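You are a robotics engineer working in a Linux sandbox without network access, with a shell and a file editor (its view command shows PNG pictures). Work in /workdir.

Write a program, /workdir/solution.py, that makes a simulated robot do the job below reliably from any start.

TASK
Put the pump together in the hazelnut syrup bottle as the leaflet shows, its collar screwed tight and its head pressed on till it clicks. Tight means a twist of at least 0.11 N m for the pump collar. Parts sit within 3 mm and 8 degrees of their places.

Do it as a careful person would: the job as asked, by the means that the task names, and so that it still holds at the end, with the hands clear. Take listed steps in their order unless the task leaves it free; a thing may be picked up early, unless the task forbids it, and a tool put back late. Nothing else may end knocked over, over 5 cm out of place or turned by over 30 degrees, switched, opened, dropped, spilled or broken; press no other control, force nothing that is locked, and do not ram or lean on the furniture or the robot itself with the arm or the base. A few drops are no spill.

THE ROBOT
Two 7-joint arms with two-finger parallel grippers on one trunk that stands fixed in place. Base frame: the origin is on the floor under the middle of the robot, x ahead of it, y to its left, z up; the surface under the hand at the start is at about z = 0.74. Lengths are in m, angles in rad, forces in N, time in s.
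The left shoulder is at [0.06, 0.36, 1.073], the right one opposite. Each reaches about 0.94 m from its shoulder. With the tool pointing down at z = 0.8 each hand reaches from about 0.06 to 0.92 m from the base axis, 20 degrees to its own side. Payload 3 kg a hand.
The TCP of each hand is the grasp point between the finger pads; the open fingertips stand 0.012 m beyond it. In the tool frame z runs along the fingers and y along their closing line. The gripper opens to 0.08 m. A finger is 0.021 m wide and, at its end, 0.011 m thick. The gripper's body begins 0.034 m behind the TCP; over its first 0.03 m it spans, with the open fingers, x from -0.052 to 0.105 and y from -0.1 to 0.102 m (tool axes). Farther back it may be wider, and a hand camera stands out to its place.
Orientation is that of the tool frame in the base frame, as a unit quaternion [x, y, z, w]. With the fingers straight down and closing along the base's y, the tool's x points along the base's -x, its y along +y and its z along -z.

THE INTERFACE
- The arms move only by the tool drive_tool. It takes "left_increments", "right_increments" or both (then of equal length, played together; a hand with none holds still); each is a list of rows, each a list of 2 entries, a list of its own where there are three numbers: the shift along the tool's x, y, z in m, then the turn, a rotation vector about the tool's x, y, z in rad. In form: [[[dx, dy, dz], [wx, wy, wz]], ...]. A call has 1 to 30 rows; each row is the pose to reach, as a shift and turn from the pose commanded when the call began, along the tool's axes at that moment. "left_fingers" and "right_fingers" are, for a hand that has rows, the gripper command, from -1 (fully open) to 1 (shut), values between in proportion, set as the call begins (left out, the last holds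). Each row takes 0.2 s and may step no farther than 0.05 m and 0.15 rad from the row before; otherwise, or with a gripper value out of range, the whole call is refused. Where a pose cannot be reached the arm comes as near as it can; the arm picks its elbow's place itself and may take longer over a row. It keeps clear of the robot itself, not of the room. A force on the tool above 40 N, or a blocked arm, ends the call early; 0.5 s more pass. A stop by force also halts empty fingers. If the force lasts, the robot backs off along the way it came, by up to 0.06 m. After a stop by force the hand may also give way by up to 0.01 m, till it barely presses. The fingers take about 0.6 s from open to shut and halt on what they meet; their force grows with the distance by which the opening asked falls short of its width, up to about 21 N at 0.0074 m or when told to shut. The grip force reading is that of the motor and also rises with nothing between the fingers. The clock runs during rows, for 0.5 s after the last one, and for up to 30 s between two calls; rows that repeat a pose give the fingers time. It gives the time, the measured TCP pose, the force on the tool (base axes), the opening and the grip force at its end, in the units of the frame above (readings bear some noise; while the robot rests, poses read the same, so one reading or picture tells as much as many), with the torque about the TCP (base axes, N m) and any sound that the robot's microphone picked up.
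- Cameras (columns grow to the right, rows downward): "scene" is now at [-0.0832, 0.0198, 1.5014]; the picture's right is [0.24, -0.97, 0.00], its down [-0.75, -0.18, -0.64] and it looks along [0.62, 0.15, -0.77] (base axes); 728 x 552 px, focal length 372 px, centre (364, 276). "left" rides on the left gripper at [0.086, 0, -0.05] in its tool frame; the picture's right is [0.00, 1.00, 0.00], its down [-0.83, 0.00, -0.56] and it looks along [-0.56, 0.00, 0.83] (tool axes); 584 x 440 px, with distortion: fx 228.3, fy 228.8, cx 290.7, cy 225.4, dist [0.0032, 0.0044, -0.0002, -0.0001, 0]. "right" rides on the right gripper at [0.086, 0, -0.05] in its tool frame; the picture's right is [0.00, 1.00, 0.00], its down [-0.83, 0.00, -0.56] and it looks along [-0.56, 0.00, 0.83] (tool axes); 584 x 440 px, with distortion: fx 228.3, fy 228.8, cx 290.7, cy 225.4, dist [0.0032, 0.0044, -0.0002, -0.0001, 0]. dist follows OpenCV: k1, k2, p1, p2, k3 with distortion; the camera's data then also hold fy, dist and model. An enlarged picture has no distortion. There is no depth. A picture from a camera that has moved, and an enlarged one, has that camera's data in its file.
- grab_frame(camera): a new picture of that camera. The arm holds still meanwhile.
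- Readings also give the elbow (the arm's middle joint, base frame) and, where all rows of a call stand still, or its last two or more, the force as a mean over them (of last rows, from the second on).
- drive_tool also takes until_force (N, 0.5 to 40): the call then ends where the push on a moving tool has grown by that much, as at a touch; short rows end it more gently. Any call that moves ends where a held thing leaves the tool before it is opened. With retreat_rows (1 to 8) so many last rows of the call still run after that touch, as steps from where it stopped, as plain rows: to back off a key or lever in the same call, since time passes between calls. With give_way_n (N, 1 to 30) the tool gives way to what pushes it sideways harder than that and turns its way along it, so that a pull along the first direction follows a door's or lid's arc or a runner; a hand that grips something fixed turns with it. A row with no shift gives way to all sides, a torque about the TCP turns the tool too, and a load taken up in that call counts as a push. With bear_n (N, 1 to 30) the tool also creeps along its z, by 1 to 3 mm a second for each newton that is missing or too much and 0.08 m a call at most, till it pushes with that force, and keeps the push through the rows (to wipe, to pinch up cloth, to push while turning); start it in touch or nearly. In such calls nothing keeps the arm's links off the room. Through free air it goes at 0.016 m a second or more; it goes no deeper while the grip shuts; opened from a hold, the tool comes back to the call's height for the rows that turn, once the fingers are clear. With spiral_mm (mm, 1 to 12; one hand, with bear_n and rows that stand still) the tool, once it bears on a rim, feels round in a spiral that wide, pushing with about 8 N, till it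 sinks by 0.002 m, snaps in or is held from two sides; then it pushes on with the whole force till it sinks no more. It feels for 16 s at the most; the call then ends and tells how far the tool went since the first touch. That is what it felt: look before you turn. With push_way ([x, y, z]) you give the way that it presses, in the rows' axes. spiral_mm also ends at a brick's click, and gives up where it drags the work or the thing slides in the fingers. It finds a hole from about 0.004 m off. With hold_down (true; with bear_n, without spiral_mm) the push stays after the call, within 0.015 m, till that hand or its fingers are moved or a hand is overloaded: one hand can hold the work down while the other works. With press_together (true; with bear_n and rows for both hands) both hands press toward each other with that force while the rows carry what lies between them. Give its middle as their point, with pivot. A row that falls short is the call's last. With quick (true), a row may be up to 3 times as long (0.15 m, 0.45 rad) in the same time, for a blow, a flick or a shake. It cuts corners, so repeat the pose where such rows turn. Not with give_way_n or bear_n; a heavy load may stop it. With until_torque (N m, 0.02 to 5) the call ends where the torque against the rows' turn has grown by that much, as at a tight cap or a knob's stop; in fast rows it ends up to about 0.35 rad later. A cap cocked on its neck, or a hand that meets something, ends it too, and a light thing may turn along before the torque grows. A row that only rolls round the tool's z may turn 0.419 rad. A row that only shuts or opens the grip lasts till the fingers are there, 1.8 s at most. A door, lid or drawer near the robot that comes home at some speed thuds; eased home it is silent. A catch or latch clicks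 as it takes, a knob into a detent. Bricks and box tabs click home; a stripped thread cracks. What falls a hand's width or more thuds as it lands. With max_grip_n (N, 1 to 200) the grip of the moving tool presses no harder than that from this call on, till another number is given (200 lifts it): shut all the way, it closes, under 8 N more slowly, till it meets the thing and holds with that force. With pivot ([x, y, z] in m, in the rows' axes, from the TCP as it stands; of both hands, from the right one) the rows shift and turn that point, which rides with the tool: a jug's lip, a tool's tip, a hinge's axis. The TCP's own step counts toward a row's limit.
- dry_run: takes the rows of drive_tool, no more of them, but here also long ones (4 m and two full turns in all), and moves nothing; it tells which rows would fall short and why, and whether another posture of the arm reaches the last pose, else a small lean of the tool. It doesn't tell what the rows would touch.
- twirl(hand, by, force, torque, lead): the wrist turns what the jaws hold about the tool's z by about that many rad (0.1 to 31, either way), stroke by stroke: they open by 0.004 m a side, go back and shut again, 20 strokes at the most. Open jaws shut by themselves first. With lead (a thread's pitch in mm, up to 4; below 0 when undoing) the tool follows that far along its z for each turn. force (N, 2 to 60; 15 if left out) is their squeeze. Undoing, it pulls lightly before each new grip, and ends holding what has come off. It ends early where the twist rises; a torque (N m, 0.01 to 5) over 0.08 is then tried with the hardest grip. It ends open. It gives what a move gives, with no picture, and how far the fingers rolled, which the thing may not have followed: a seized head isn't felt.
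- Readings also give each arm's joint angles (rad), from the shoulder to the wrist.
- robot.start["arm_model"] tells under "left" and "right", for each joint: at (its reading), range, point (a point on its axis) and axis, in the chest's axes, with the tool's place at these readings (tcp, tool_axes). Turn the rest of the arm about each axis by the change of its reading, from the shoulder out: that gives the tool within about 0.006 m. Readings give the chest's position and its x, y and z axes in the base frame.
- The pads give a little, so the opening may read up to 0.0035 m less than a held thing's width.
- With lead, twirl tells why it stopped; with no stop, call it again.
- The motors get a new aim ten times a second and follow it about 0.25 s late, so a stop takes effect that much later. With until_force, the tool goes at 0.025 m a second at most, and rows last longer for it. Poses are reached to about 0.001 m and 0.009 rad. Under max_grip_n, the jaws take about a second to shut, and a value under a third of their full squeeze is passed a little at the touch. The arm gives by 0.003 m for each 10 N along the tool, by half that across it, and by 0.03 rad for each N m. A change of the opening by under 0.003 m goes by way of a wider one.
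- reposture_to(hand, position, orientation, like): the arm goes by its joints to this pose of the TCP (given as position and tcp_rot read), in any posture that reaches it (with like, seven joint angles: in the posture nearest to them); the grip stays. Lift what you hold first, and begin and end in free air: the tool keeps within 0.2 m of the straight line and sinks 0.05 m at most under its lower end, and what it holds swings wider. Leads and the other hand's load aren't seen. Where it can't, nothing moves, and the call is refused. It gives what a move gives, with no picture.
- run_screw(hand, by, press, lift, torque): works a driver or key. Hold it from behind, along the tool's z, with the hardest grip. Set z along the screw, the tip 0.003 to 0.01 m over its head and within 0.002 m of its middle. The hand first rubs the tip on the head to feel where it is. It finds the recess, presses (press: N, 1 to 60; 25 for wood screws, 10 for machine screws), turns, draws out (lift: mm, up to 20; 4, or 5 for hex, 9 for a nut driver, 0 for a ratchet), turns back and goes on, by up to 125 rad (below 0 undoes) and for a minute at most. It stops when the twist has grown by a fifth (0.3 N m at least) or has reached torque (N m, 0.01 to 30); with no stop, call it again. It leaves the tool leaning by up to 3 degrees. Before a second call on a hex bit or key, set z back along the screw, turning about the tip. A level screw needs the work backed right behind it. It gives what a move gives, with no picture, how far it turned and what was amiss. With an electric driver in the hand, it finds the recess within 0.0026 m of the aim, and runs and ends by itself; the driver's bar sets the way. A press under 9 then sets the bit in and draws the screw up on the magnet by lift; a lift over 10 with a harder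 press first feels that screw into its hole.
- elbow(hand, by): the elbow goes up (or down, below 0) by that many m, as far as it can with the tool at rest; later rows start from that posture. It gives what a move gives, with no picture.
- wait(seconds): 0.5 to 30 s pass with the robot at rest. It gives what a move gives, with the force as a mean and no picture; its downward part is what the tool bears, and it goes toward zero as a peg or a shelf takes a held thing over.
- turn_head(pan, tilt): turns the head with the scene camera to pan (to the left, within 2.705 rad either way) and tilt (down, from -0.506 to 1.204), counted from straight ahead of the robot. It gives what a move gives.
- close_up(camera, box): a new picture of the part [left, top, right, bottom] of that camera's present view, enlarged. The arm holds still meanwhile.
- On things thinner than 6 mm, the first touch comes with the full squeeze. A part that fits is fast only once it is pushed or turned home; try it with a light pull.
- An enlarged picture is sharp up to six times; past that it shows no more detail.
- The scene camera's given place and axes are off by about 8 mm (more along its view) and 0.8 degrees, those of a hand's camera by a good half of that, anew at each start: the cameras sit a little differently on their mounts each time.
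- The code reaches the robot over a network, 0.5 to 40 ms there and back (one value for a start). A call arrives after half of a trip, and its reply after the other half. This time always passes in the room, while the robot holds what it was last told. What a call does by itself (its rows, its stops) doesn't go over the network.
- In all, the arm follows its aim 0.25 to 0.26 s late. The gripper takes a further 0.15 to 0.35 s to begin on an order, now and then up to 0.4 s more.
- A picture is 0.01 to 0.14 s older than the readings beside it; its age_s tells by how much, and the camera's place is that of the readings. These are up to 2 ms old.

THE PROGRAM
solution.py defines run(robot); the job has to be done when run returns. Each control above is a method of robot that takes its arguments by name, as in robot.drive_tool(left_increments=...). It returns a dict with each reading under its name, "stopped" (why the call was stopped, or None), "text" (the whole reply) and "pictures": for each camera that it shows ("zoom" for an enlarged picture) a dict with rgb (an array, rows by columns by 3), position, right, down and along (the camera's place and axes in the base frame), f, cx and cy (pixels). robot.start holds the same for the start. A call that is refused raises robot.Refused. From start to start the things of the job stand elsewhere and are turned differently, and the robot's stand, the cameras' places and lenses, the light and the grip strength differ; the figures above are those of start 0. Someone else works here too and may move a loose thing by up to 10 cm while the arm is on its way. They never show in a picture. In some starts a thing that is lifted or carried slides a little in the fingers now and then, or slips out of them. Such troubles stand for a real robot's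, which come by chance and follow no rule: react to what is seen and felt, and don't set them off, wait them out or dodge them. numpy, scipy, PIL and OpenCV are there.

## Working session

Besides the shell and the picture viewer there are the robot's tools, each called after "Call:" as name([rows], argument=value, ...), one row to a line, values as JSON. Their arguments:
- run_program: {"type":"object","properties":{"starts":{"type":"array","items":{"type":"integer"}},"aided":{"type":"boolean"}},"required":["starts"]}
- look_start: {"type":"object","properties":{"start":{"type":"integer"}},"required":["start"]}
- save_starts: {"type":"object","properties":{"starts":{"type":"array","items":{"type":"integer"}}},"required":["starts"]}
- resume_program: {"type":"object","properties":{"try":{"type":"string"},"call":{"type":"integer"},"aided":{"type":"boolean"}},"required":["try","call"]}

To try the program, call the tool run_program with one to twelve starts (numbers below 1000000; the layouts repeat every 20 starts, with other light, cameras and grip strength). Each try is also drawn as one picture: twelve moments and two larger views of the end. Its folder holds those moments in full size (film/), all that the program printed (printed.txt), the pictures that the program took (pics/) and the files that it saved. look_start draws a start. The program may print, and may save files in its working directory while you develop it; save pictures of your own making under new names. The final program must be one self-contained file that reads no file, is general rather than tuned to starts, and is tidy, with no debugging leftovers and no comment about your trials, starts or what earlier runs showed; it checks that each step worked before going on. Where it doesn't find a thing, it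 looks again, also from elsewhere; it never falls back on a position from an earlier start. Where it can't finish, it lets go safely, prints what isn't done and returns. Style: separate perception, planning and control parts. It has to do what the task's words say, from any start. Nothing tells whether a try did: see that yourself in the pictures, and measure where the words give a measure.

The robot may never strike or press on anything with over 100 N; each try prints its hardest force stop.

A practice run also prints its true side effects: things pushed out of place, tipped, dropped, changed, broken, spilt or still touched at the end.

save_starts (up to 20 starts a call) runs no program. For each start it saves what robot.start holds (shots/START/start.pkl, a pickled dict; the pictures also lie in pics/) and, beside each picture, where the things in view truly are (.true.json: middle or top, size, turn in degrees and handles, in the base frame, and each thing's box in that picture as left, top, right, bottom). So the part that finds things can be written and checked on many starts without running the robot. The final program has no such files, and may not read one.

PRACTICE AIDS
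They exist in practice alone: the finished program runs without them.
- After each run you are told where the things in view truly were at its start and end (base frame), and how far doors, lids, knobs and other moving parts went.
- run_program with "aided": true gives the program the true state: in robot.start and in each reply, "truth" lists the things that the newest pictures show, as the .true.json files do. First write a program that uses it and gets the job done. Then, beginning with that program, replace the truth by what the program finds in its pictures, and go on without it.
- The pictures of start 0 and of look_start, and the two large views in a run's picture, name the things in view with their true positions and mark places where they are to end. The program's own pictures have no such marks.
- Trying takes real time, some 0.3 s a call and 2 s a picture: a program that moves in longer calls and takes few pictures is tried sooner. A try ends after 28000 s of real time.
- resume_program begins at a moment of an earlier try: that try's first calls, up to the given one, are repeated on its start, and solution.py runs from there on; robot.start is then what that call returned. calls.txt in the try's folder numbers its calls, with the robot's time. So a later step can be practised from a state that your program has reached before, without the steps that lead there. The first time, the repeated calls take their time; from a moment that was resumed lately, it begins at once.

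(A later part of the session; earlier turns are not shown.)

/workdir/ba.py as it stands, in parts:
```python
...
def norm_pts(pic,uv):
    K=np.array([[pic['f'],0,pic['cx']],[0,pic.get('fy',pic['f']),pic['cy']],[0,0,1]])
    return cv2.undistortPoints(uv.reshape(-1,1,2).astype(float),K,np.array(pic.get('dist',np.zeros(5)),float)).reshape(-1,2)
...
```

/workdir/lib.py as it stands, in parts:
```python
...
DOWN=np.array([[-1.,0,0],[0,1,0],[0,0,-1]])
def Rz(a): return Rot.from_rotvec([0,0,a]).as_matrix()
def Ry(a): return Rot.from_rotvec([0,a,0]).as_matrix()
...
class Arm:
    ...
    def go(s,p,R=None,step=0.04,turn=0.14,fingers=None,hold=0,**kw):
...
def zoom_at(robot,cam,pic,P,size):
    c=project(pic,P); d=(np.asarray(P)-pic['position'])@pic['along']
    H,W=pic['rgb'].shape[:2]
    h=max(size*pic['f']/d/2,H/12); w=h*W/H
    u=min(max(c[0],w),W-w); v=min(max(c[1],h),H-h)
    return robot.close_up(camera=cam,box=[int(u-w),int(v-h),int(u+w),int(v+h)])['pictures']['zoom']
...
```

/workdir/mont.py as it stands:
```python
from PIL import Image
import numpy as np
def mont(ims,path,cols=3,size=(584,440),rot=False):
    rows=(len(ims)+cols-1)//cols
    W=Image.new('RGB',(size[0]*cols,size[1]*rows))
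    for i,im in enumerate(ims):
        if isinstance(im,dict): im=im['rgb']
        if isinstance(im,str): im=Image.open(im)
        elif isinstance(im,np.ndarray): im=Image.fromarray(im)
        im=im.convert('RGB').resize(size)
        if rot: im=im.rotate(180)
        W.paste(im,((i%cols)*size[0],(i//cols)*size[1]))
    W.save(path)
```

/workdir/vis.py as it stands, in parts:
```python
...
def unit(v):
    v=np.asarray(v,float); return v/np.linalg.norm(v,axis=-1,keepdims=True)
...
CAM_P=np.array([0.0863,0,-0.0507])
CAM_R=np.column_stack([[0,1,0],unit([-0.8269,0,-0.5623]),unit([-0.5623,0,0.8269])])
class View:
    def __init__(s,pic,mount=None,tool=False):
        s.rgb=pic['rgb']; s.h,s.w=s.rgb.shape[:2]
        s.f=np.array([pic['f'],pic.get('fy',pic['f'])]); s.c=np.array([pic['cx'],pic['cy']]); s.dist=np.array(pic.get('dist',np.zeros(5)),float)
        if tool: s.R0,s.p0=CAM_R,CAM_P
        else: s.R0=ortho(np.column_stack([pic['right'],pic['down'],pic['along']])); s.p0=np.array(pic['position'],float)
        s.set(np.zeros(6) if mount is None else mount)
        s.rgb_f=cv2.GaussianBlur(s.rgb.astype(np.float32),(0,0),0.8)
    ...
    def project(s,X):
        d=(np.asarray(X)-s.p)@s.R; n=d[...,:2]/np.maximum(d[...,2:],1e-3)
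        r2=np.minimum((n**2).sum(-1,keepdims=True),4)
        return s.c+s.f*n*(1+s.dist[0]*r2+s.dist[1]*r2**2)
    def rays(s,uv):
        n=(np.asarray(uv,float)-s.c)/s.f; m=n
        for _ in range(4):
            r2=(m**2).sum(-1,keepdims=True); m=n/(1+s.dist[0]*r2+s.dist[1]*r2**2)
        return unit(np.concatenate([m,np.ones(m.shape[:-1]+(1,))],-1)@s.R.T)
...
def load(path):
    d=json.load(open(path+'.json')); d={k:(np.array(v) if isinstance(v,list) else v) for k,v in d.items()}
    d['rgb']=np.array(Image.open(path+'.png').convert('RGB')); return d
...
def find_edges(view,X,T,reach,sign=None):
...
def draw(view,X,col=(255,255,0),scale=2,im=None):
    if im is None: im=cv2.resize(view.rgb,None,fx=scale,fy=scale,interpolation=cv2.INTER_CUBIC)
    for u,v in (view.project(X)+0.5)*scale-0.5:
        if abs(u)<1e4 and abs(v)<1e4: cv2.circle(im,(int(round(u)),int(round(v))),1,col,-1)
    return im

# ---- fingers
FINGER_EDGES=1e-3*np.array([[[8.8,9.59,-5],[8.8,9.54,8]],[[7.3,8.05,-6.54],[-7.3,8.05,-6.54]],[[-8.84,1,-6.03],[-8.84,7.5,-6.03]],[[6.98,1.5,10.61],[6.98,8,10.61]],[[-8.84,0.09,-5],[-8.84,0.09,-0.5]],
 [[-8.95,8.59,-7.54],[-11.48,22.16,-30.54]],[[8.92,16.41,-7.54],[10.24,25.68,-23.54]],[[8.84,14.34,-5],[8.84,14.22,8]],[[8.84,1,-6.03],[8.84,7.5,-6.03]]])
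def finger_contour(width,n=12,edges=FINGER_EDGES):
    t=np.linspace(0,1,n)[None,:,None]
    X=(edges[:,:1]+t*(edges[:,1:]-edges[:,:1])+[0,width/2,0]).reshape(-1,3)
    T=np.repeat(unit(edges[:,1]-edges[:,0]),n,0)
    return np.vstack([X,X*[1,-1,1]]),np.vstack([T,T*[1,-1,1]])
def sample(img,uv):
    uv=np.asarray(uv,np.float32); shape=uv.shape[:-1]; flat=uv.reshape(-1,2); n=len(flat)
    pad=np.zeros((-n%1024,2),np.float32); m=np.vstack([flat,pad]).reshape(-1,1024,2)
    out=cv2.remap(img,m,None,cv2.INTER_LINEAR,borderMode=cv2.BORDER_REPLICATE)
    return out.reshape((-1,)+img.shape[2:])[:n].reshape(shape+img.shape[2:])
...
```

View /workdir/pics/a.png

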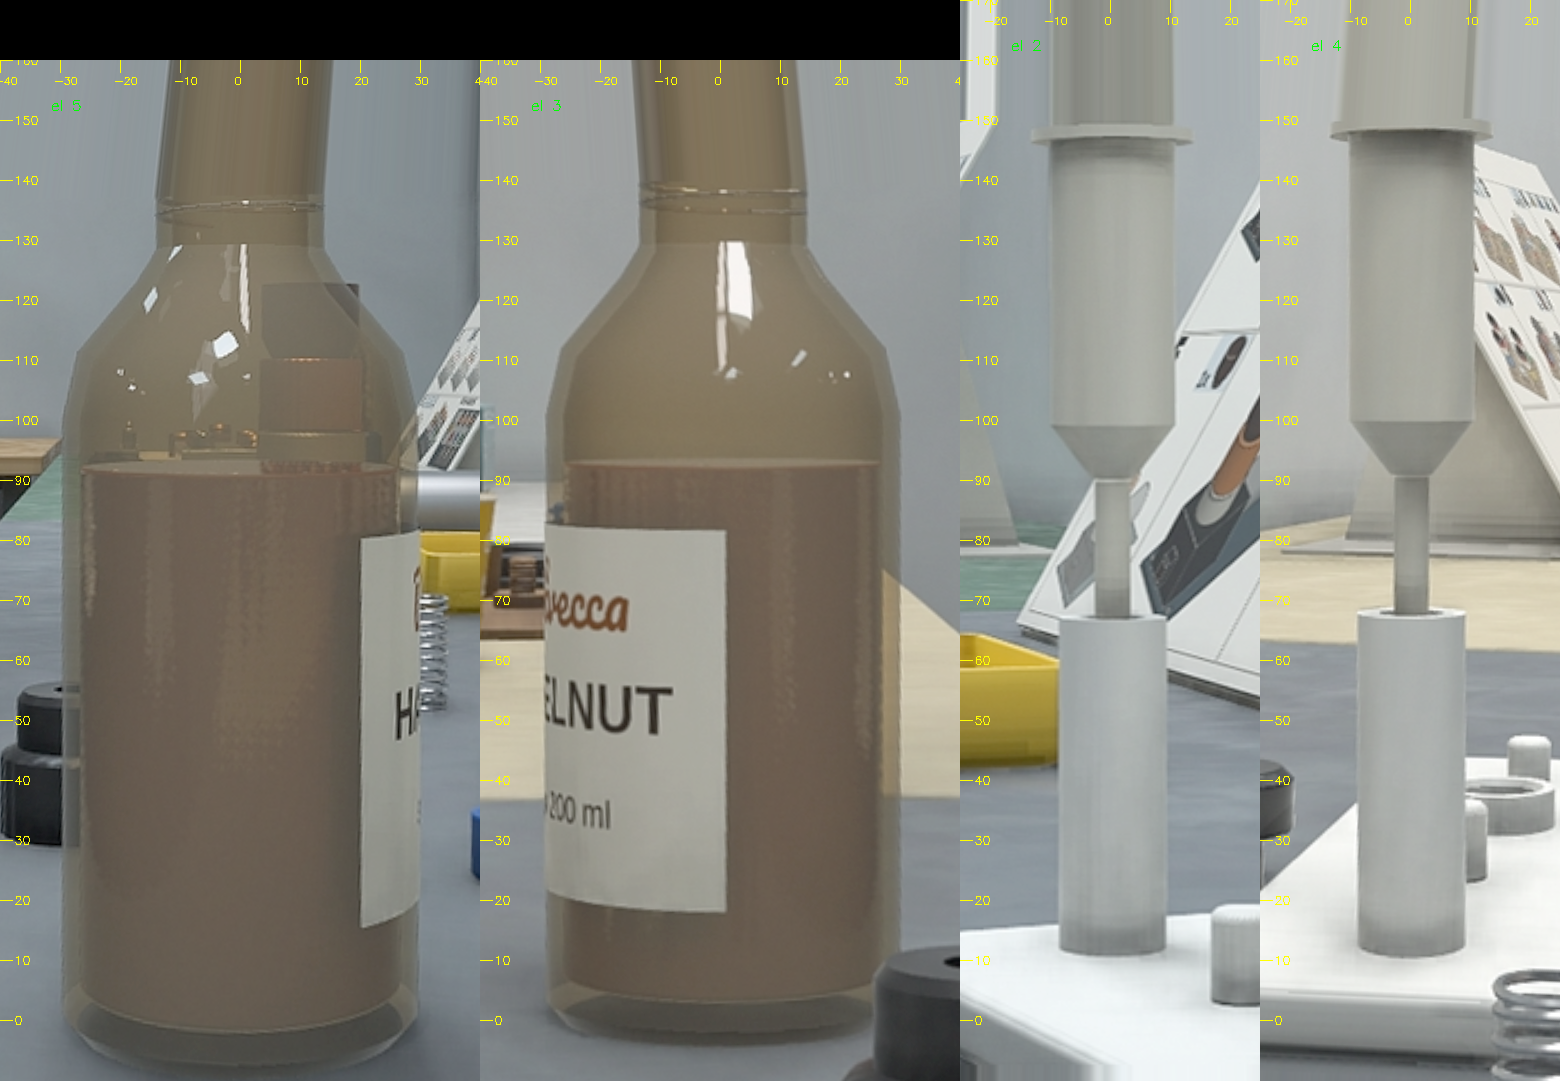

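View /workdir/pics/b.png

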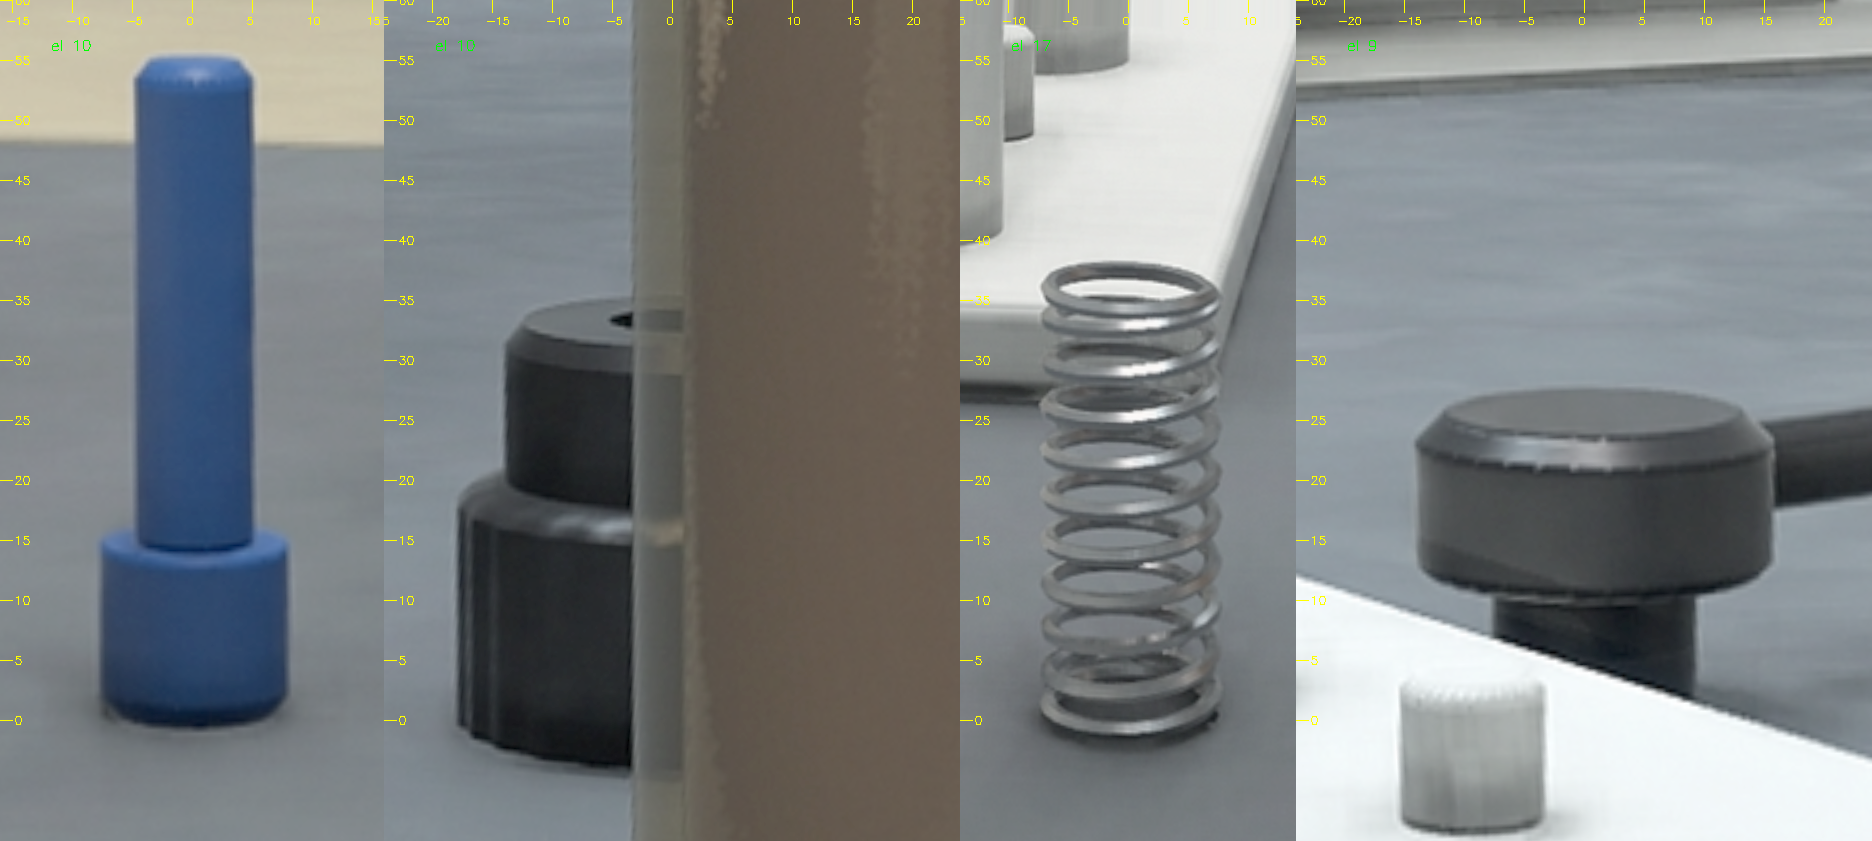

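```bash
cd /workdir; cat >> vis.py <<'E'

# ---- solids of revolution
def basis(axis):
    a=unit(axis); u=unit(np.cross([0,1,0] if abs(a[1])<0.9 else [1,0,0],a)); return np.column_stack([u,np.cross(a,u),a])
class Solid:
    """profile: (r,z) mm bottom to top; rings: extra always-drawn circles (r,z)"""
    def __init__(s,profile,rings=()):
        s.P=np.array(profile,float)*1e-3; s.rings=np.array(rings,float).reshape(-1,2)*1e-3
        s.zs=s.P[:,1]+np.arange(len(s.P))*1e-9
    def inside(s,Q,margin=1.5e-4):
        r=np.hypot(Q[...,0],Q[...,1]); z=Q[...,2]
        return (r<np.minimum(np.interp(z-margin/2,s.zs,s.P[:,0],left=0,right=0),np.interp(z+margin/2,s.zs,s.P[:,0],left=0,right=0))-margin)
    def contour(s,eye,step=0.001):
        """edge points and tangents in the solid's frame as seen from eye (same frame)"""
        P=np.vstack([[0,s.P[0,1]],s.P,[0,s.P[-1,1]]]); d=np.diff(P,axis=0); N=unit(np.c_[d[:,1],-d[:,0]])
        D=np.hypot(eye[0],eye[1]); phi=np.arctan2(eye[1],eye[0]); X=[];T=[]
        def circle(r,z):
            a=phi+np.linspace(0,2*np.pi,max(12,int(2*np.pi*r/step)),endpoint=False)
            return a,np.c_[r*np.cos(a),r*np.sin(a),np.full(len(a),z)],np.c_[-np.sin(a),np.cos(a),0*a]
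        for i in range(1,len(P)-1):
            r,z=P[i]
            if d[i-1,0]*d[i,1]-d[i-1,1]*d[i,0]<=0: continue
            a,x,t=circle(r,z); f=[N[k,0]*(D*np.cos(a-phi)-r)+N[k,1]*(eye[2]-z)>0 for k in(i-1,i)]
            X.append(x[f[0]!=f[1]]); T.append(t[f[0]!=f[1]])
        for r,z in s.rings:
            _,x,t=circle(r,z); X.append(x); T.append(t)
        for i in range(len(d)):
            L=np.linalg.norm(d[i])
            if abs(N[i,0])<0.05 or L<step: continue
            k=min(int(L/step),30); q=P[i]+((np.arange(k)+0.5)/k)[:,None]*d[i]
            c=(q[0,0]-N[i,1]/N[i,0]*(eye[2]-q[0,1]))/max(D,1e-6)
            if abs(c)>=1: continue
            for a in (phi+np.arccos(c),phi-np.arccos(c)):
                X.append(np.c_[q[:,0]*np.cos(a),q[:,0]*np.sin(a),q[:,1]]); T.append(np.tile([d[i,0]*np.cos(a)/L,d[i,0]*np.sin(a)/L,d[i,1]/L],(k,1)))
        X=np.vstack(X);T=np.vstack(T)
        Q=X[:,None]+unit(eye-X)[:,None]*np.geomspace(0.0008,0.15,40)[None,:,None]
        vis=~s.inside(Q).any(1)
        return X[vis],T[vis]
PROF={
'pump plunger':([(6.5,0),(7.8,1.3),(7.8,13.2),(7,14),(4.9,14),(4.9,52.6),(3.5,54)],[]),
'pump collar':([(18,0),(18,18),(16,20),(14,20),(14,31),(12.5,33)],[(5.3,33)]),
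'pump head':([(8.5,0),(8.5,11),(14,11),(15,12),(15,23.3),(12.7,25.5)],[]),
'pump barrel':([(2.9,0),(2.9,78),(3.5,78),(10.2,87),(10.2,135),(13.2,135),(13.2,137),(10.2,137),(10.2,146)],[(8.7,146)]),
'hazelnut syrup bottle':([(27,0),(29.5,2.5),(29.5,100),(27,111),(17,124),(14,129),(13.5,129),(13.5,145)],[]),
'pump spring':([(7.3,0),(7.3,36)],[]),
}
E
cat > t3.py <<'E'
from vis import *
from mont import mont
import pickle
o=pickle.load(open('runs/007_start16/out.pkl','rb'))
ims=[]
for name,(prof,rings) in PROF.items():
    S=Solid(prof,rings); print(name)
    for k,e in enumerate([e for e in o if e['name']==name]):
        t=e['truth']; c0=np.r_[t['centre'][:2],t['foot_top_z'][0]]
        if name=='pump head': a=np.radians(t['yaw']); c0[:2]-=0.0195*np.array([np.sin(a),-np.cos(a)])
        v=View(e['pic'],e['mount']); c=c0.copy()
        for reach in (12,8,4,3):
            X,T=S.contour(v.p-c); uv,n,ok,b=find_edges(v,X+c,T,reach)
            d=unit(c0-v.p); A=np.array([unit(np.cross(d,[0,0,1])),[0,0,1]])
            r=least_squares(lambda x:((v.project(X+c0+np.r_[x[:2]@A]*1e-3)-uv)*n).sum(1)[ok],np.zeros(2),loss='cauchy',f_scale=reach/5); c=c0+r.x[:2]@A*1e-3
        print('  ',e['side'],'side dir',np.round(A[0,:2],2),'side,up',np.round(r.x,2),'dxy',np.round((c-c0)[:2]*1e3,2),'med px',np.round(np.median(abs(r.fun)),2),'mm/px',round(1e3*np.linalg.norm(c-v.p)/v.f[0],2))
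        if k in(2,3): ims.append(draw(v,X+c))
mont(ims,'pics/a.png',cols=4,size=(500,377),rot=True)
for e in o:
    if e['name']=='wide':
        v=View(e['pic']); Rt=v.R@CAM_R.T; print(e['side'],np.round((v.p-Rt@CAM_P-e['r'][e['side']+'_position'])*1e3,2))
E
python3 t3.py
```

```text
pump plunger
   right side dir [ 0.98 -0.2 ] side,up [0.19 0.42] dxy [ 0.19 -0.04] med px 0.1 mm/px 0.31
   left side dir [-0.99 -0.11] side,up [0.17 0.9 ] dxy [-0.17 -0.02] med px 0.1 mm/px 0.35
   right side dir [-0.05 -1.  ] side,up [0.28 0.82] dxy [-0.02 -0.28] med px 0.25 mm/px 0.24
   right side dir [ 0.99 -0.1 ] side,up [0.15 0.56] dxy [ 0.15 -0.01] med px 0.17 mm/px 0.21
   right side dir [-0.99 -0.17] side,up [0.25 0.83] dxy [-0.25 -0.04] med px 0.19 mm/px 0.25
   left side dir [-0.08 -1.  ] side,up [-1.05  0.72] dxy [0.09 1.05] med px 0.27 mm/px 0.25
   left side dir [-1.   -0.05] side,up [0.21 0.17] dxy [-0.21 -0.01] med px 0.18 mm/px 0.25
pump collar
   right side dir [1.   0.03] side,up [0.1  0.32] dxy [0.1 0. ] med px 0.15 mm/px 0.34
   left side dir [-0.99  0.1 ] side,up [0.35 1.08] dxy [-0.35  0.04] med px 0.43 mm/px 0.31
   right side dir [ 0.32 -0.95] side,up [0.64 1.52] dxy [ 0.21 -0.6 ] med px 0.88 mm/px 0.21
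   right side dir [0.92 0.39] side,up [0.36 0.64] dxy [0.33 0.14] med px 1.04 mm/px 0.24
   right side dir [-0.95  0.31] side,up [-0.14  0.91] dxy [ 0.14 -0.04] med px 1.09 mm/px 0.23
   left side dir [ 0.28 -0.96] side,up [-0.69  1.95] dxy [-0.19  0.66] med px 0.85 mm/px 0.21
   left side dir [-0.91  0.42] side,up [0.53 1.08] dxy [-0.48  0.23] med px 0.63 mm/px 0.24
pump head
   right side dir [ 0.9  -0.43] side,up [0.91 0.1 ] dxy [ 0.82 -0.4 ] med px 0.33 mm/px 0.37
   left side dir [-0.92 -0.39] side,up [-1.1   0.72] dxy [1.02 0.43] med px 0.46 mm/px 0.35
   right side dir [ 0.07 -1.  ] side,up [0.51 2.05] dxy [ 0.04 -0.5 ] med px 0.87 mm/px 0.31
   right side dir [ 0.77 -0.64] side,up [0.81 0.81] dxy [ 0.62 -0.51] med px 0.77 mm/px 0.25
   right side dir [-0.73 -0.68] side,up [-1.75  2.21] dxy [1.28 1.19] med px 0.24 mm/px 0.26
   left side dir [ 0.06 -1.  ] side,up [-1.25  0.82] dxy [-0.07  1.25] med px 0.9 mm/px 0.31
   left side dir [-0.8 -0.6] side,up [-0.7   0.19] dxy [0.56 0.42] med px 0.58 mm/px 0.26
pump barrel
   right side dir [ 0.96 -0.27] side,up [ 0.41 -0.69] dxy [ 0.39 -0.11] med px 0.6 mm/px 0.4
   left side dir [-0.95 -0.32] side,up [0.21 0.4 ] dxy [-0.2  -0.07] med px 0.59 mm/px 0.41
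   right side dir [ 0.34 -0.94] side,up [0.58 1.2 ] dxy [ 0.2  -0.54] med px 0.8 mm/px 0.47
   right side dir [ 0.95 -0.31] side,up [0.62 1.26] dxy [ 0.59 -0.19] med px 0.39 mm/px 0.46
   right side dir [-0.72 -0.7 ] side,up [0.35 0.9 ] dxy [-0.25 -0.24] med px 0.83 mm/px 0.47
   left side dir [ 0.32 -0.95] side,up [-1.43 -0.01] dxy [-0.46  1.36] med px 0.65 mm/px 0.47
   left side dir [-0.83 -0.55] side,up [-0.33 -0.07] dxy [0.27 0.18] med px 0.66 mm/px 0.48
hazelnut syrup bottle
   right side dir [ 1.   -0.06] side,up [-0.07 -0.49] dxy [-0.07  0.  ] med px 0.79 mm/px 0.4
   left side dir [-1.    0.02] side,up [0.42 0.86] dxy [-0.42  0.01] med px 0.54 mm/px 0.41
   right side dir [-0.55 -0.83] side,up [0.74 0.87] dxy [-0.41 -0.62] med px 0.61 mm/px 0.47
   right side dir [0.73 0.68] side,up [-0.37  0.58] dxy [-0.27 -0.25] med px 0.33 mm/px 0.52
   right side dir [-1.    0.08] side,up [0.67 0.77] dxy [-0.67  0.05] med px 0.6 mm/px 0.47
   left side dir [-0.57 -0.82] side,up [-0.04  0.85] dxy [0.02 0.03] med px 0.83 mm/px 0.48
   left side dir [-0.99  0.16] side,up [0.56 0.64] dxy [-0.55  0.09] med px 0.41 mm/px 0.46
pump spring
   right side dir [ 0.99 -0.15] side,up [-0.02  0.36] dxy [-0.02  0.  ] med px 0.44 mm/px 0.46
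   left side dir [-0.97 -0.25] side,up [0.01 0.37] dxy [-0.01 -0.  ] med px 0.73 mm/px 0.21
   right side dir [ 0.67 -0.75] side,up [ 0.18 -0.44] dxy [ 0.12 -0.14] med px 0.9 mm/px 0.29
   right side dir [ 1.   -0.08] side,up [ 0.24 -0.22] dxy [ 0.24 -0.02] med px 0.5 mm/px 0.32
   right side dir [-0.13 -0.99] side,up [-0.03 -0.28] dxy [0.   0.03] med px 0.37 mm/px 0.19
   left side dir [ 0.65 -0.76] side,up [-1.74  0.57] dxy [-1.14  1.32] med px 0.85 mm/px 0.29
   left side dir [-0.52 -0.85] side,up [-0.69 -6.09] dxy [0.36 0.59] med px 0.55 mm/px 0.2
right [ 0.24  0.   -0.1 ]
left [-0.46  0.59  0.73]
right [ 0.14 -0.14 -0.03]
right [0.1  0.08 0.27]
right [ 0.2  -0.67 -0.03]
left [-0.53  0.99  0.62]
left [-0.5   0.5   0.71]
```

View /workdir/pics/a.png

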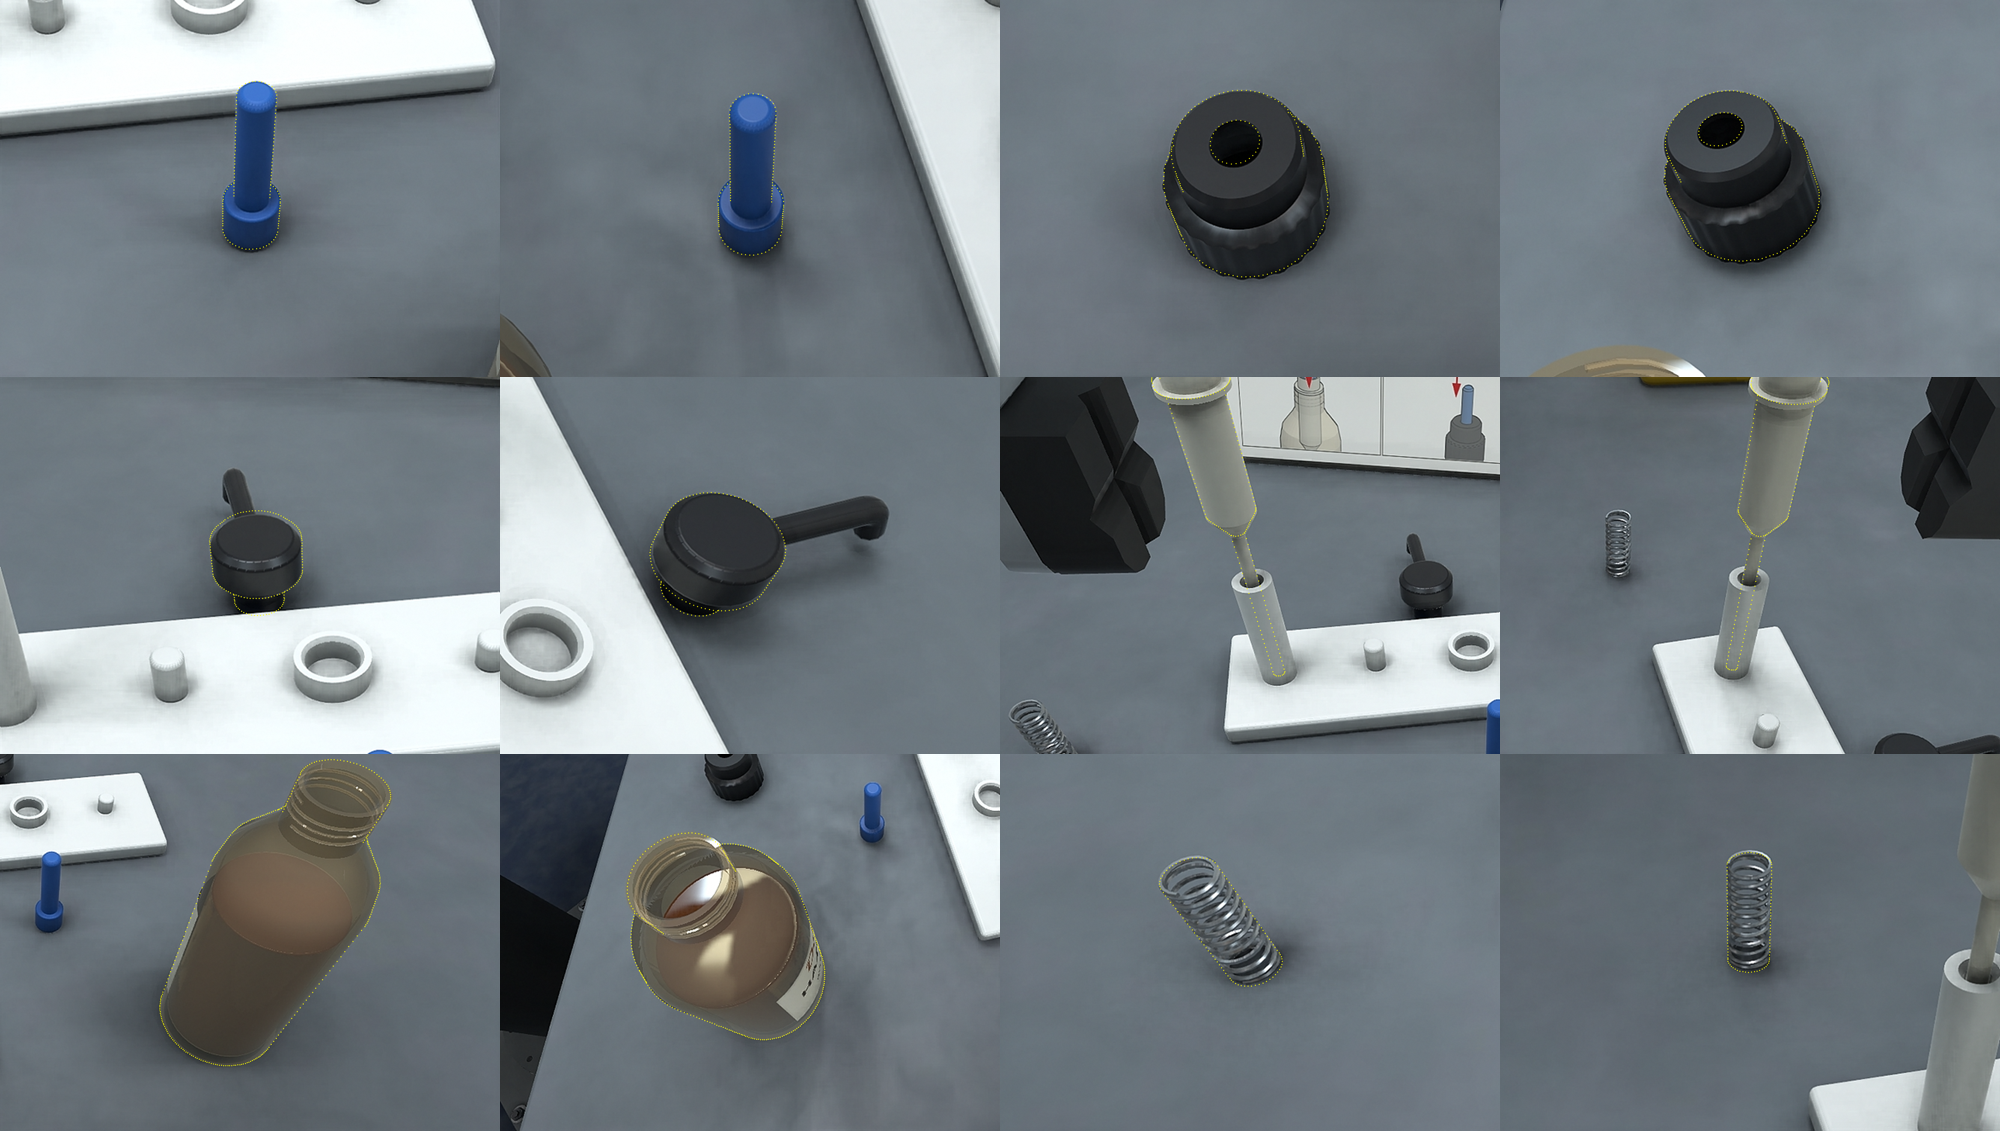

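```bash
cd /workdir; cat > t4.py <<'E'
from vis import *
import pickle
o=pickle.load(open('runs/007_start16/out.pkl','rb'))
out=[]
for e in o:
    if e['name']=='wide': W=View(e['pic']); continue
    Z=View(e['pic']); k=Z.f[0]/W.f[0]
    if e['name'] not in('drying stand','hazelnut syrup bottle','pump collar'): continue
    rotd=Rot.from_matrix(W.R.T@Z.R).as_rotvec()*1e3; dp=(Z.p-W.p)*1e3
    Z.R=W.R; Z.p=W.p
    uv=np.stack(np.meshgrid(np.arange(Z.w),np.arange(Z.h)),-1).astype(float)
    a=sample(W.rgb.mean(2).astype(np.float32),W.project(W.p+Z.rays(uv))); b=cv2.GaussianBlur(Z.rgb.mean(2).astype(np.float32),(0,0),k*0.5)
    M=np.eye(2,3,dtype=np.float32); cc,M=cv2.findTransformECC(b,a,M,cv2.MOTION_TRANSLATION,(3,50,1e-5))
    print(e['name'][:8],round(k,2),np.round(M[:,2],2),'expected if edge convention',round(0.5-0.5*k,2),round(cc,3),np.round(rotd,2),np.round(dp,2))
E
python3 t4.py
```

```text
hazelnut 3.65 [-1.11 -1.14] expected if edge convention -1.33 0.994 [ 0.03  0.11 -0.03] [0.  0.1 0. ]
pump col 5.96 [-1.69 -1.81] expected if edge convention -2.48 0.993 [-0.1   0.12  0.04] [-0.1  0.   0. ]
drying s 3.77 [-0.92 -1.12] expected if edge convention -1.38 0.992 [-0.01  0.24  0.06] [-0.1  0.1  0. ]
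hazelnut 6.02 [-1.81 -1.84] expected if edge convention -2.51 0.987 [ 0.06  0.1  -0.01] [0. 0. 0.]
pump col 6.03 [-1.75 -1.4 ] expected if edge convention -2.51 0.99 [-0.    0.08 -0.06] [0. 0. 0.]
drying s 3.61 [-0.87 -1.  ] expected if edge convention -1.3 0.991 [-0.    0.08 -0.06] [0. 0. 0.]
hazelnut 2.9 [-0.7  -0.71] expected if edge convention -0.95 0.997 [-0.08 -0.07  0.01] [0. 0. 0.]
pump col 5.96 [-1.7  -0.84] expected if edge convention -2.48 0.995 [-0.08 -0.03  0.04] [0. 0. 0.]
drying s 2.88 [-0.75 -0.76] expected if edge convention -0.94 0.997 [-0.   -0.07  0.01] [0. 0. 0.]
hazelnut 2.25 [-0.49 -0.49] expected if edge convention -0.63 0.993 [ 0.   -0.    0.05] [0. 0. 0.]
pump col 5.99 [-1.12 -0.59] expected if edge convention -2.5 0.993 [ 0.   -0.    0.05] [0. 0. 0.]
drying s 2.4 [-0.44 -0.52] expected if edge convention -0.7 0.996 [ 0.   -0.    0.05] [0.  0.  0.1]
hazelnut 3.73 [-1.   -1.31] expected if edge convention -1.37 0.996 [0. 0. 0.] [0. 0. 0.]
pump col 6.03 [-2.51 -1.83] expected if edge convention -2.52 0.994 [ 0.01 -0.04 -0.07] [0.  0.  0.1]
drying s 2.55 [-0.76 -0.68] expected if edge convention -0.78 0.996 [ 0.05 -0.04 -0.07] [0.  0.  0.1]
hazelnut 2.89 [-0.71 -0.66] expected if edge convention -0.95 0.994 [ 0.03 -0.03  0.09] [0. 0. 0.]
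pump col 6.0 [-1.92 -1.49] expected if edge convention -2.5 0.99 [ 0.11 -0.08  0.04] [ 0.   0.1 -0.1]
drying s 2.88 [-0.51 -0.99] expected if edge convention -0.94 0.994 [ 0.11 -0.03  0.04] [ 0.   0.  -0.1]
hazelnut 3.92 [-1.26 -1.76] expected if edge convention -1.46 0.995 [0. 0. 0.] [0. 0. 0.]
pump col 5.97 [-2.01 -1.12] expected if edge convention -2.48 0.992 [-0.03  0.03 -0.09] [ 0.   0.  -0.1]
drying s 2.49 [-0.67 -0.63] expected if edge convention -0.75 0.993 [-0.03  0.01 -0.16] [ 0.   0.  -0.1]
```

```bash
cd /workdir; sed -i "s/s.c=np.array(\[pic\['cx'\],pic\['cy'\]\]);/s.c=np.array([pic['cx'],pic['cy']])-0.4;/" vis.py
sed -i "s/K=np.array(\[\[pic\['f'\],0,pic\['cx'\]\],\[0,pic.get('fy',pic\['f'\]),pic\['cy'\]\]/K=np.array([[pic['f'],0,pic['cx']-.4],[0,pic.get('fy',pic['f']),pic['cy']-.4]/" ba.py
python3 ba.py runs/006_start16/out.pkl | grep -E "^(left|right|  with)"; python3 fing.py | tail -14 | head -5;  python3 fing.py | grep ^right
```

```text
left 4481 2475 1668 t mm [ 2.96 -2.12  8.6 ] rot deg [ 0.222 -0.371  0.125] med 0.4001448900807618 sd [0.17  0.18  0.939 0.404 0.412 0.529]
  with f [ 3.   -2.46  8.38  2.91 -6.59  2.41 -5.29]
right 3473 2188 1506 t mm [ 0.33 -1.9   7.81] rot deg [0.37  0.101 0.095] med 0.4241159232497322 sd [0.21  0.198 1.19  0.451 0.499 0.612]
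  with f [ 0.32 -2.06  7.66  6.02  1.77  1.68 -2.27]
{'a': 8.829, 'z0': -6.228, 'b1': 9.51, 'a1': 8.89, 'b1e': 9.456, 'b2': 8.041, 'xt': 6.902, 'zt': 10.452, 's5': 0.594, 'x5': -0.114, 'y5': 7.975, 'y6': 15.834, 's6': 0.604, 'x6': 0.05, 'y7': 0.074, 'y8': 14.347, 'y8e': 14.212, 'z2': -6.732}
[ 2.98 -2.2  10.04  3.82 -6.28  1.69 -0.4  -1.56 11.3   6.58  2.52  1.66]
[ 2.96 -2.12  8.6   3.88 -6.48  2.18  0.33 -1.9   7.81  6.46  1.75  1.66]
[[[8.89, 9.51, -5.23], [8.89, 9.46, 8.0]], [[7.33, 8.04, -6.73], [-7.33, 8.04, -6.73]], [[-8.83, 1.0, -6.23], [-8.83, 7.5, -6.23]], [[6.9, 1.5, 10.45], [6.9, 8.0, 10.45]], [[-8.94, 8.57, -7.73], [-11.56, 22.22, -30.73]], [[8.88, 16.44, -7.73], [9.68, 26.1, -23.73]], [[-8.83, 0.07, -5.23], [-8.83, 0.07, -0.73]], [[8.83, 14.35, -5.23], [8.83, 14.21, 8.0]], [[8.83, 1.0, -6.23], [8.83, 7.5, -6.23]]]
left [ 2.85 -2.24 10.06  3.27 -5.27  1.06] [0.06 0.04 0.03 0.57 0.48 0.31]
right [-0.47 -1.52 11.27  7.18  3.11  1.3 ] [0.06 0.04 0.03 0.55 0.47 0.31]
```

```bash
cd /workdir; python3 - <<'E'
import re
s=open('vis.py').read()
i=s.index('FINGER_EDGES=1e-3'); j=s.index('def finger_contour')
s=s[:i]+'''FINGER_EDGES=1e-3*np.array([[[8.89,9.51,-5.2],[8.89,9.46,8]],[[7.3,8.04,-6.73],[-7.3,8.04,-6.73]],[[-8.83,1,-6.23],[-8.83,7.5,-6.23]],[[6.9,1.5,10.45],[6.9,8,10.45]],[[-8.83,0.07,-5.2],[-8.83,0.07,-0.7]],
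 [[-8.94,8.57,-7.73],[-11.56,22.22,-30.73]],[[8.88,16.44,-7.73],[9.68,26.1,-23.73]],[[8.83,14.35,-5.2],[8.83,14.21,8]],[[8.83,1,-6.23],[8.83,7.5,-6.23]]])
'''+s[j:]
open('vis.py','w').write(s)
E
cat >> lib.py <<'E'
def rd(A,k): return A.st['r'][A.side+'_'+k]
def fine(A,p,R=None,n=2,**kw):
    R=A.R if R is None else R
    r=A.go(p,R,hold=2,**kw)
    for _ in range(n):
        e=np.asarray(p)-rd(A,'position')
        if np.linalg.norm(e)<2.5e-4: break
        r=A.go(A.p+e,hold=2)
    return r
def rep(A,tag,*names):
    r=A.st['r']; T={t['name']:t for t in r.get('truth',[])}
    print(tag,r['time_s'],'p',rd(A,'position'),'w',rd(A,'width'),'g',rd(A,'gripper_force'),'F',r.get(A.side+'_mean force',rd(A,'ft_force')),'Tq',rd(A,'ft_torque'),r['stopped'],[l for l in r['text'].split('\n') if not l.startswith(('left','right','chest','head p','time'))])
def tru(r,*names):
    T={t['name']:t for t in r.get('truth',[])}
    for n in names:
        if n in T: print('    ',n,T[n]['centre'],T[n]['yaw'],T[n]['tilt'],T[n]['foot_top_z'])
def snap(A,P,size,*names):
    r=A.robot.grab_frame(camera=A.side); tru(r,*names)
    return zoom_at(A.robot,A.side,r['pictures'][A.side],P,size)
BOT='hazelnut syrup bottle'
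E
cat > solution.py <<'E'
import sys,os
sys.path.insert(0,'/workdir')
from lib import *
def run(robot):
    st={'r':robot.start}
    T={t['name']:t for t in robot.start['truth']}
    L=Arm(robot,'left',st); R=Arm(robot,'right',st)
    B=np.array(T[BOT]['centre'])
    L.go([0.45,0.4,1.1])
    Rl=Rz(-1.57)@Ry(-0.75)@DOWN
    L.go([B[0]-0.02,0.30,1.05],Rl); L.go([B[0]-0.02,0.30,0.95],Rl)
    def xy(c,z): return np.r_[c[:2],z]
    W=lambda *n: snap(L,xy(B,0.91),0.1,BOT,*n)
    A=R
    c=T['pump barrel']['centre']
    A.go(xy(c,1.05),DOWN,fingers=0); fine(A,xy(c,0.925)); fine(A,xy(c,0.9015)); rep(A,'pre')
    A.go(A.p,fingers=1,hold=7); rep(A,'shut')
    A.go(A.p+[0,0,0.07],step=0.01); rep(A,'up')
    A.go(xy(c,1.05)); fine(A,xy(B,1.05)); rep(A,'above'); snap(A,A.p-[0,0,0.05],0.12,'pump barrel',BOT)
    fine(A,xy(B,0.965)); W('pump barrel')
    A.go(A.p-[0,0,0.07],step=0.004,until_force=2); rep(A,'in'); W('pump barrel')
    A.go(A.p,fingers=0,hold=6); rep(A,'open'); A.go(xy(B,1.0)); W('pump barrel')
    # spring
    c=T['pump spring']['centre']
    L.go([0.45,0.42,1.0])
    A.go(xy(c,1.0),DOWN); fine(A,xy(c,0.80)); fine(A,xy(c,0.773)); rep(A,'pre')
    A.go(A.p,fingers=1,hold=7,max_grip_n=8); rep(A,'shut')
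    A.go(xy(c,1.0)); fine(A,xy(B,1.0)); L.go([B[0]-0.02,0.30,0.95],Rl); fine(A,xy(B,0.933)); rep(A,'above'); snap(A,A.p-[0,0,0.02],0.06,'pump spring',BOT); W('pump spring')
    A.go(xy(A.p,0.91),step=0.004,until_force=2); rep(A,'in'); W('pump spring')
    A.go(A.p,fingers=0,hold=6); rep(A,'open'); A.go(xy(B,0.94)); W('pump spring','pump barrel'); snap(A,xy(B,0.895),0.04,'pump spring',BOT)
    A.go(xy(B,1.0))
    c=T['pump plunger']['centre']
    A.go(xy(c,1.0),Rz(1.57)@DOWN); A.go(xy(c,1.0),Rz(-0.6)@DOWN); fine(A,xy(c,0.82)); fine(A,xy(c,0.79)); rep(A,'pre')
    A.go(A.p,fingers=1,hold=7,max_grip_n=200); rep(A,'shut')
    A.go(xy(c,1.0)); fine(A,xy(B,0.95)); rep(A,'above'); snap(A,A.p-[0,0,0.03],0.07,'pump plunger',BOT); W('pump plunger')
    A.go(xy(A.p,0.91),step=0.004,until_force=1.5); rep(A,'in'); W('pump plunger','pump spring')
    A.go(A.p,fingers=0,hold=6); rep(A,'open'); A.go(xy(B,0.96)); W('pump spring','pump barrel','pump plunger'); snap(A,xy(B,0.905),0.06,'pump spring',BOT)
E
```

```text
(no output)
```

Call:
run_program(starts=[16], aided=true)

```text
start 16: the program ran to its end; ended at 98 s after 87 calls; force stops 5, the hardest at 43 N; side effects: none; picture: runs/008_start16/film.png
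truly, at the start (base frame, m): hazelnut syrup bottle middle [0.446, -0.13, 0.812], turned 107.0 degrees; pump barrel middle [0.574, 0.067, 0.825], turned -82.0 degrees; pump spring middle [0.523, 0.167, 0.758], turned 176.0 degrees; pump plunger middle [0.508, -0.044, 0.767], turned -127.0 degrees; pump collar middle [0.415, 0.007, 0.756], turned 35.0 degrees; pump head middle [0.658, -0.003, 0.753], turned 102.0 degrees; drying stand middle [0.585, -0.01, 0.773], turned -82.0 degrees; pump leaflet middle [0.876, -0.081, 0.873], turned -98.0 degrees
truly, at the end (base frame, m): hazelnut syrup bottle middle [0.435, -0.146, 0.812], turned 111.0 degrees; pump barrel middle [0.435, -0.146, 0.824], turned -86.0 degrees; pump spring middle [0.435, -0.147, 0.861], turned 158.0 degrees; pump plunger middle [0.49, -0.048, 0.753], turned -16.0 degrees; pump collar middle [0.415, 0.007, 0.756], turned 35.0 degrees; pump head middle [0.658, -0.003, 0.753], turned 102.0 degrees; worn burr middle [0.46, 0.46, 0.752], turned -70.0 degrees; drying stand middle [0.585, -0.01, 0.773], turned -82.0 degrees; scrap tray middle [0.61, 0.46, 0.754], turned -90.0 degrees; bean funnel middle [0.53, 0.63, 0.873], turned -90.0 degrees; pump leaflet middle [0.876, -0.081, 0.873], turned -98.0 degrees
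 at 40 N (the readings are from after the stop); the commanded pose is now the measured one
STOP stopped in row 2 (right hand): the force on the tool passed its limit at 43 N (the readings are from after the stop); the commanded pose is now the measured one
STOP stopped in row 3 (right hand): the force on the tool passed its limit at 40 N (the readings are from after the stop); the commanded pose is now the measured one
pre 85.0 p [0.5074, -0.0442, 0.7897] w 0.0394 g 0.0 F [0.67, 0.28, -0.36] Tq [-0.02, 0.02, -0.02] None ['stops so far: 5, the hardest at 43 N']
shut 87.6 p [0.5074, -0.0443, 0.7897] w 0.0086 g 43.4 F [0.07, 0.05, -0.02] Tq [-0.04, -0.03, 0.01] None ['stops so far: 5, the hardest at 43 N']
above 93.2 p [0.4461, -0.1299, 0.9504] w 0.0086 g 43.4 F [-0.18, 0.19, 0.18] Tq [0.01, 0.05, 0.0] None ['stops so far: 5, the hardest at 43 N']
     pump plunger [0.444, -0.132, 0.929] -153.0 7 [0.9, 0.957]
     hazelnut syrup bottle [0.435, -0.146, 0.812] 111.0 0 [0.74, 0.885]
     hazelnut syrup bottle [0.435, -0.146, 0.812] 111.0 0 [0.74, 0.885]
     pump plunger [0.444, -0.132, 0.929] -153.0 7 [0.9, 0.957]
STOP stopped in row 3 (right hand): the force on the tool changed by as much as was asked; the commanded pose now lies on the row's line, as far along as the tool got
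in 94.6 p [0.4463, -0.1293, 0.9453] w 0.0087 g 43.3 F [0.7, -0.4, -0.4] Tq [0.01, -0.02, -0.01] stopped in row 3 (right hand): the force on the tool changed by as much as was asked; the commanded pose now lies on the row's line, as far along as the tool got ['stops so far: 5, the hardest at 43 N', "stopped in row 3 (right hand): the force on the tool changed by as much as was asked; the commanded pose now lies on the row's line, as far along as the tool got"]
     hazelnut syrup bottle [0.435, -0.146, 0.812] 111.0 0 [0.74, 0.885]
     pump plunger [0.445, -0.132, 0.923] -153.0 7 [0.895, 0.951]
     pump spring [0.435, -0.147, 0.861] 158.0 0 [0.843, 0.879]
open 97.1 p [0.4464, -0.1293, 0.9453] w 0.0397 g 0.0 F [0.0, 0.18, 0.06] Tq [0.01, -0.02, -0.01] None ['stops so far: 5, the hardest at 43 N']
     hazelnut syrup bottle [0.435, -0.146, 0.812] 111.0 0 [0.74, 0.885]
     pump spring [0.435, -0.147, 0.861] 158.0 0 [0.843, 0.879]
     pump barrel [0.435, -0.146, 0.824] -86.0 0 [0.751, 0.897]
     pump plunger [0.473, -0.083, 0.756] 46.0 108 [0.739, 0.772]
     pump spring [0.435, -0.147, 0.861] 158.0 0 [0.843, 0.879]
     hazelnut syrup bottle [0.435, -0.146, 0.812] 111.0 0 [0.74, 0.885]
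```

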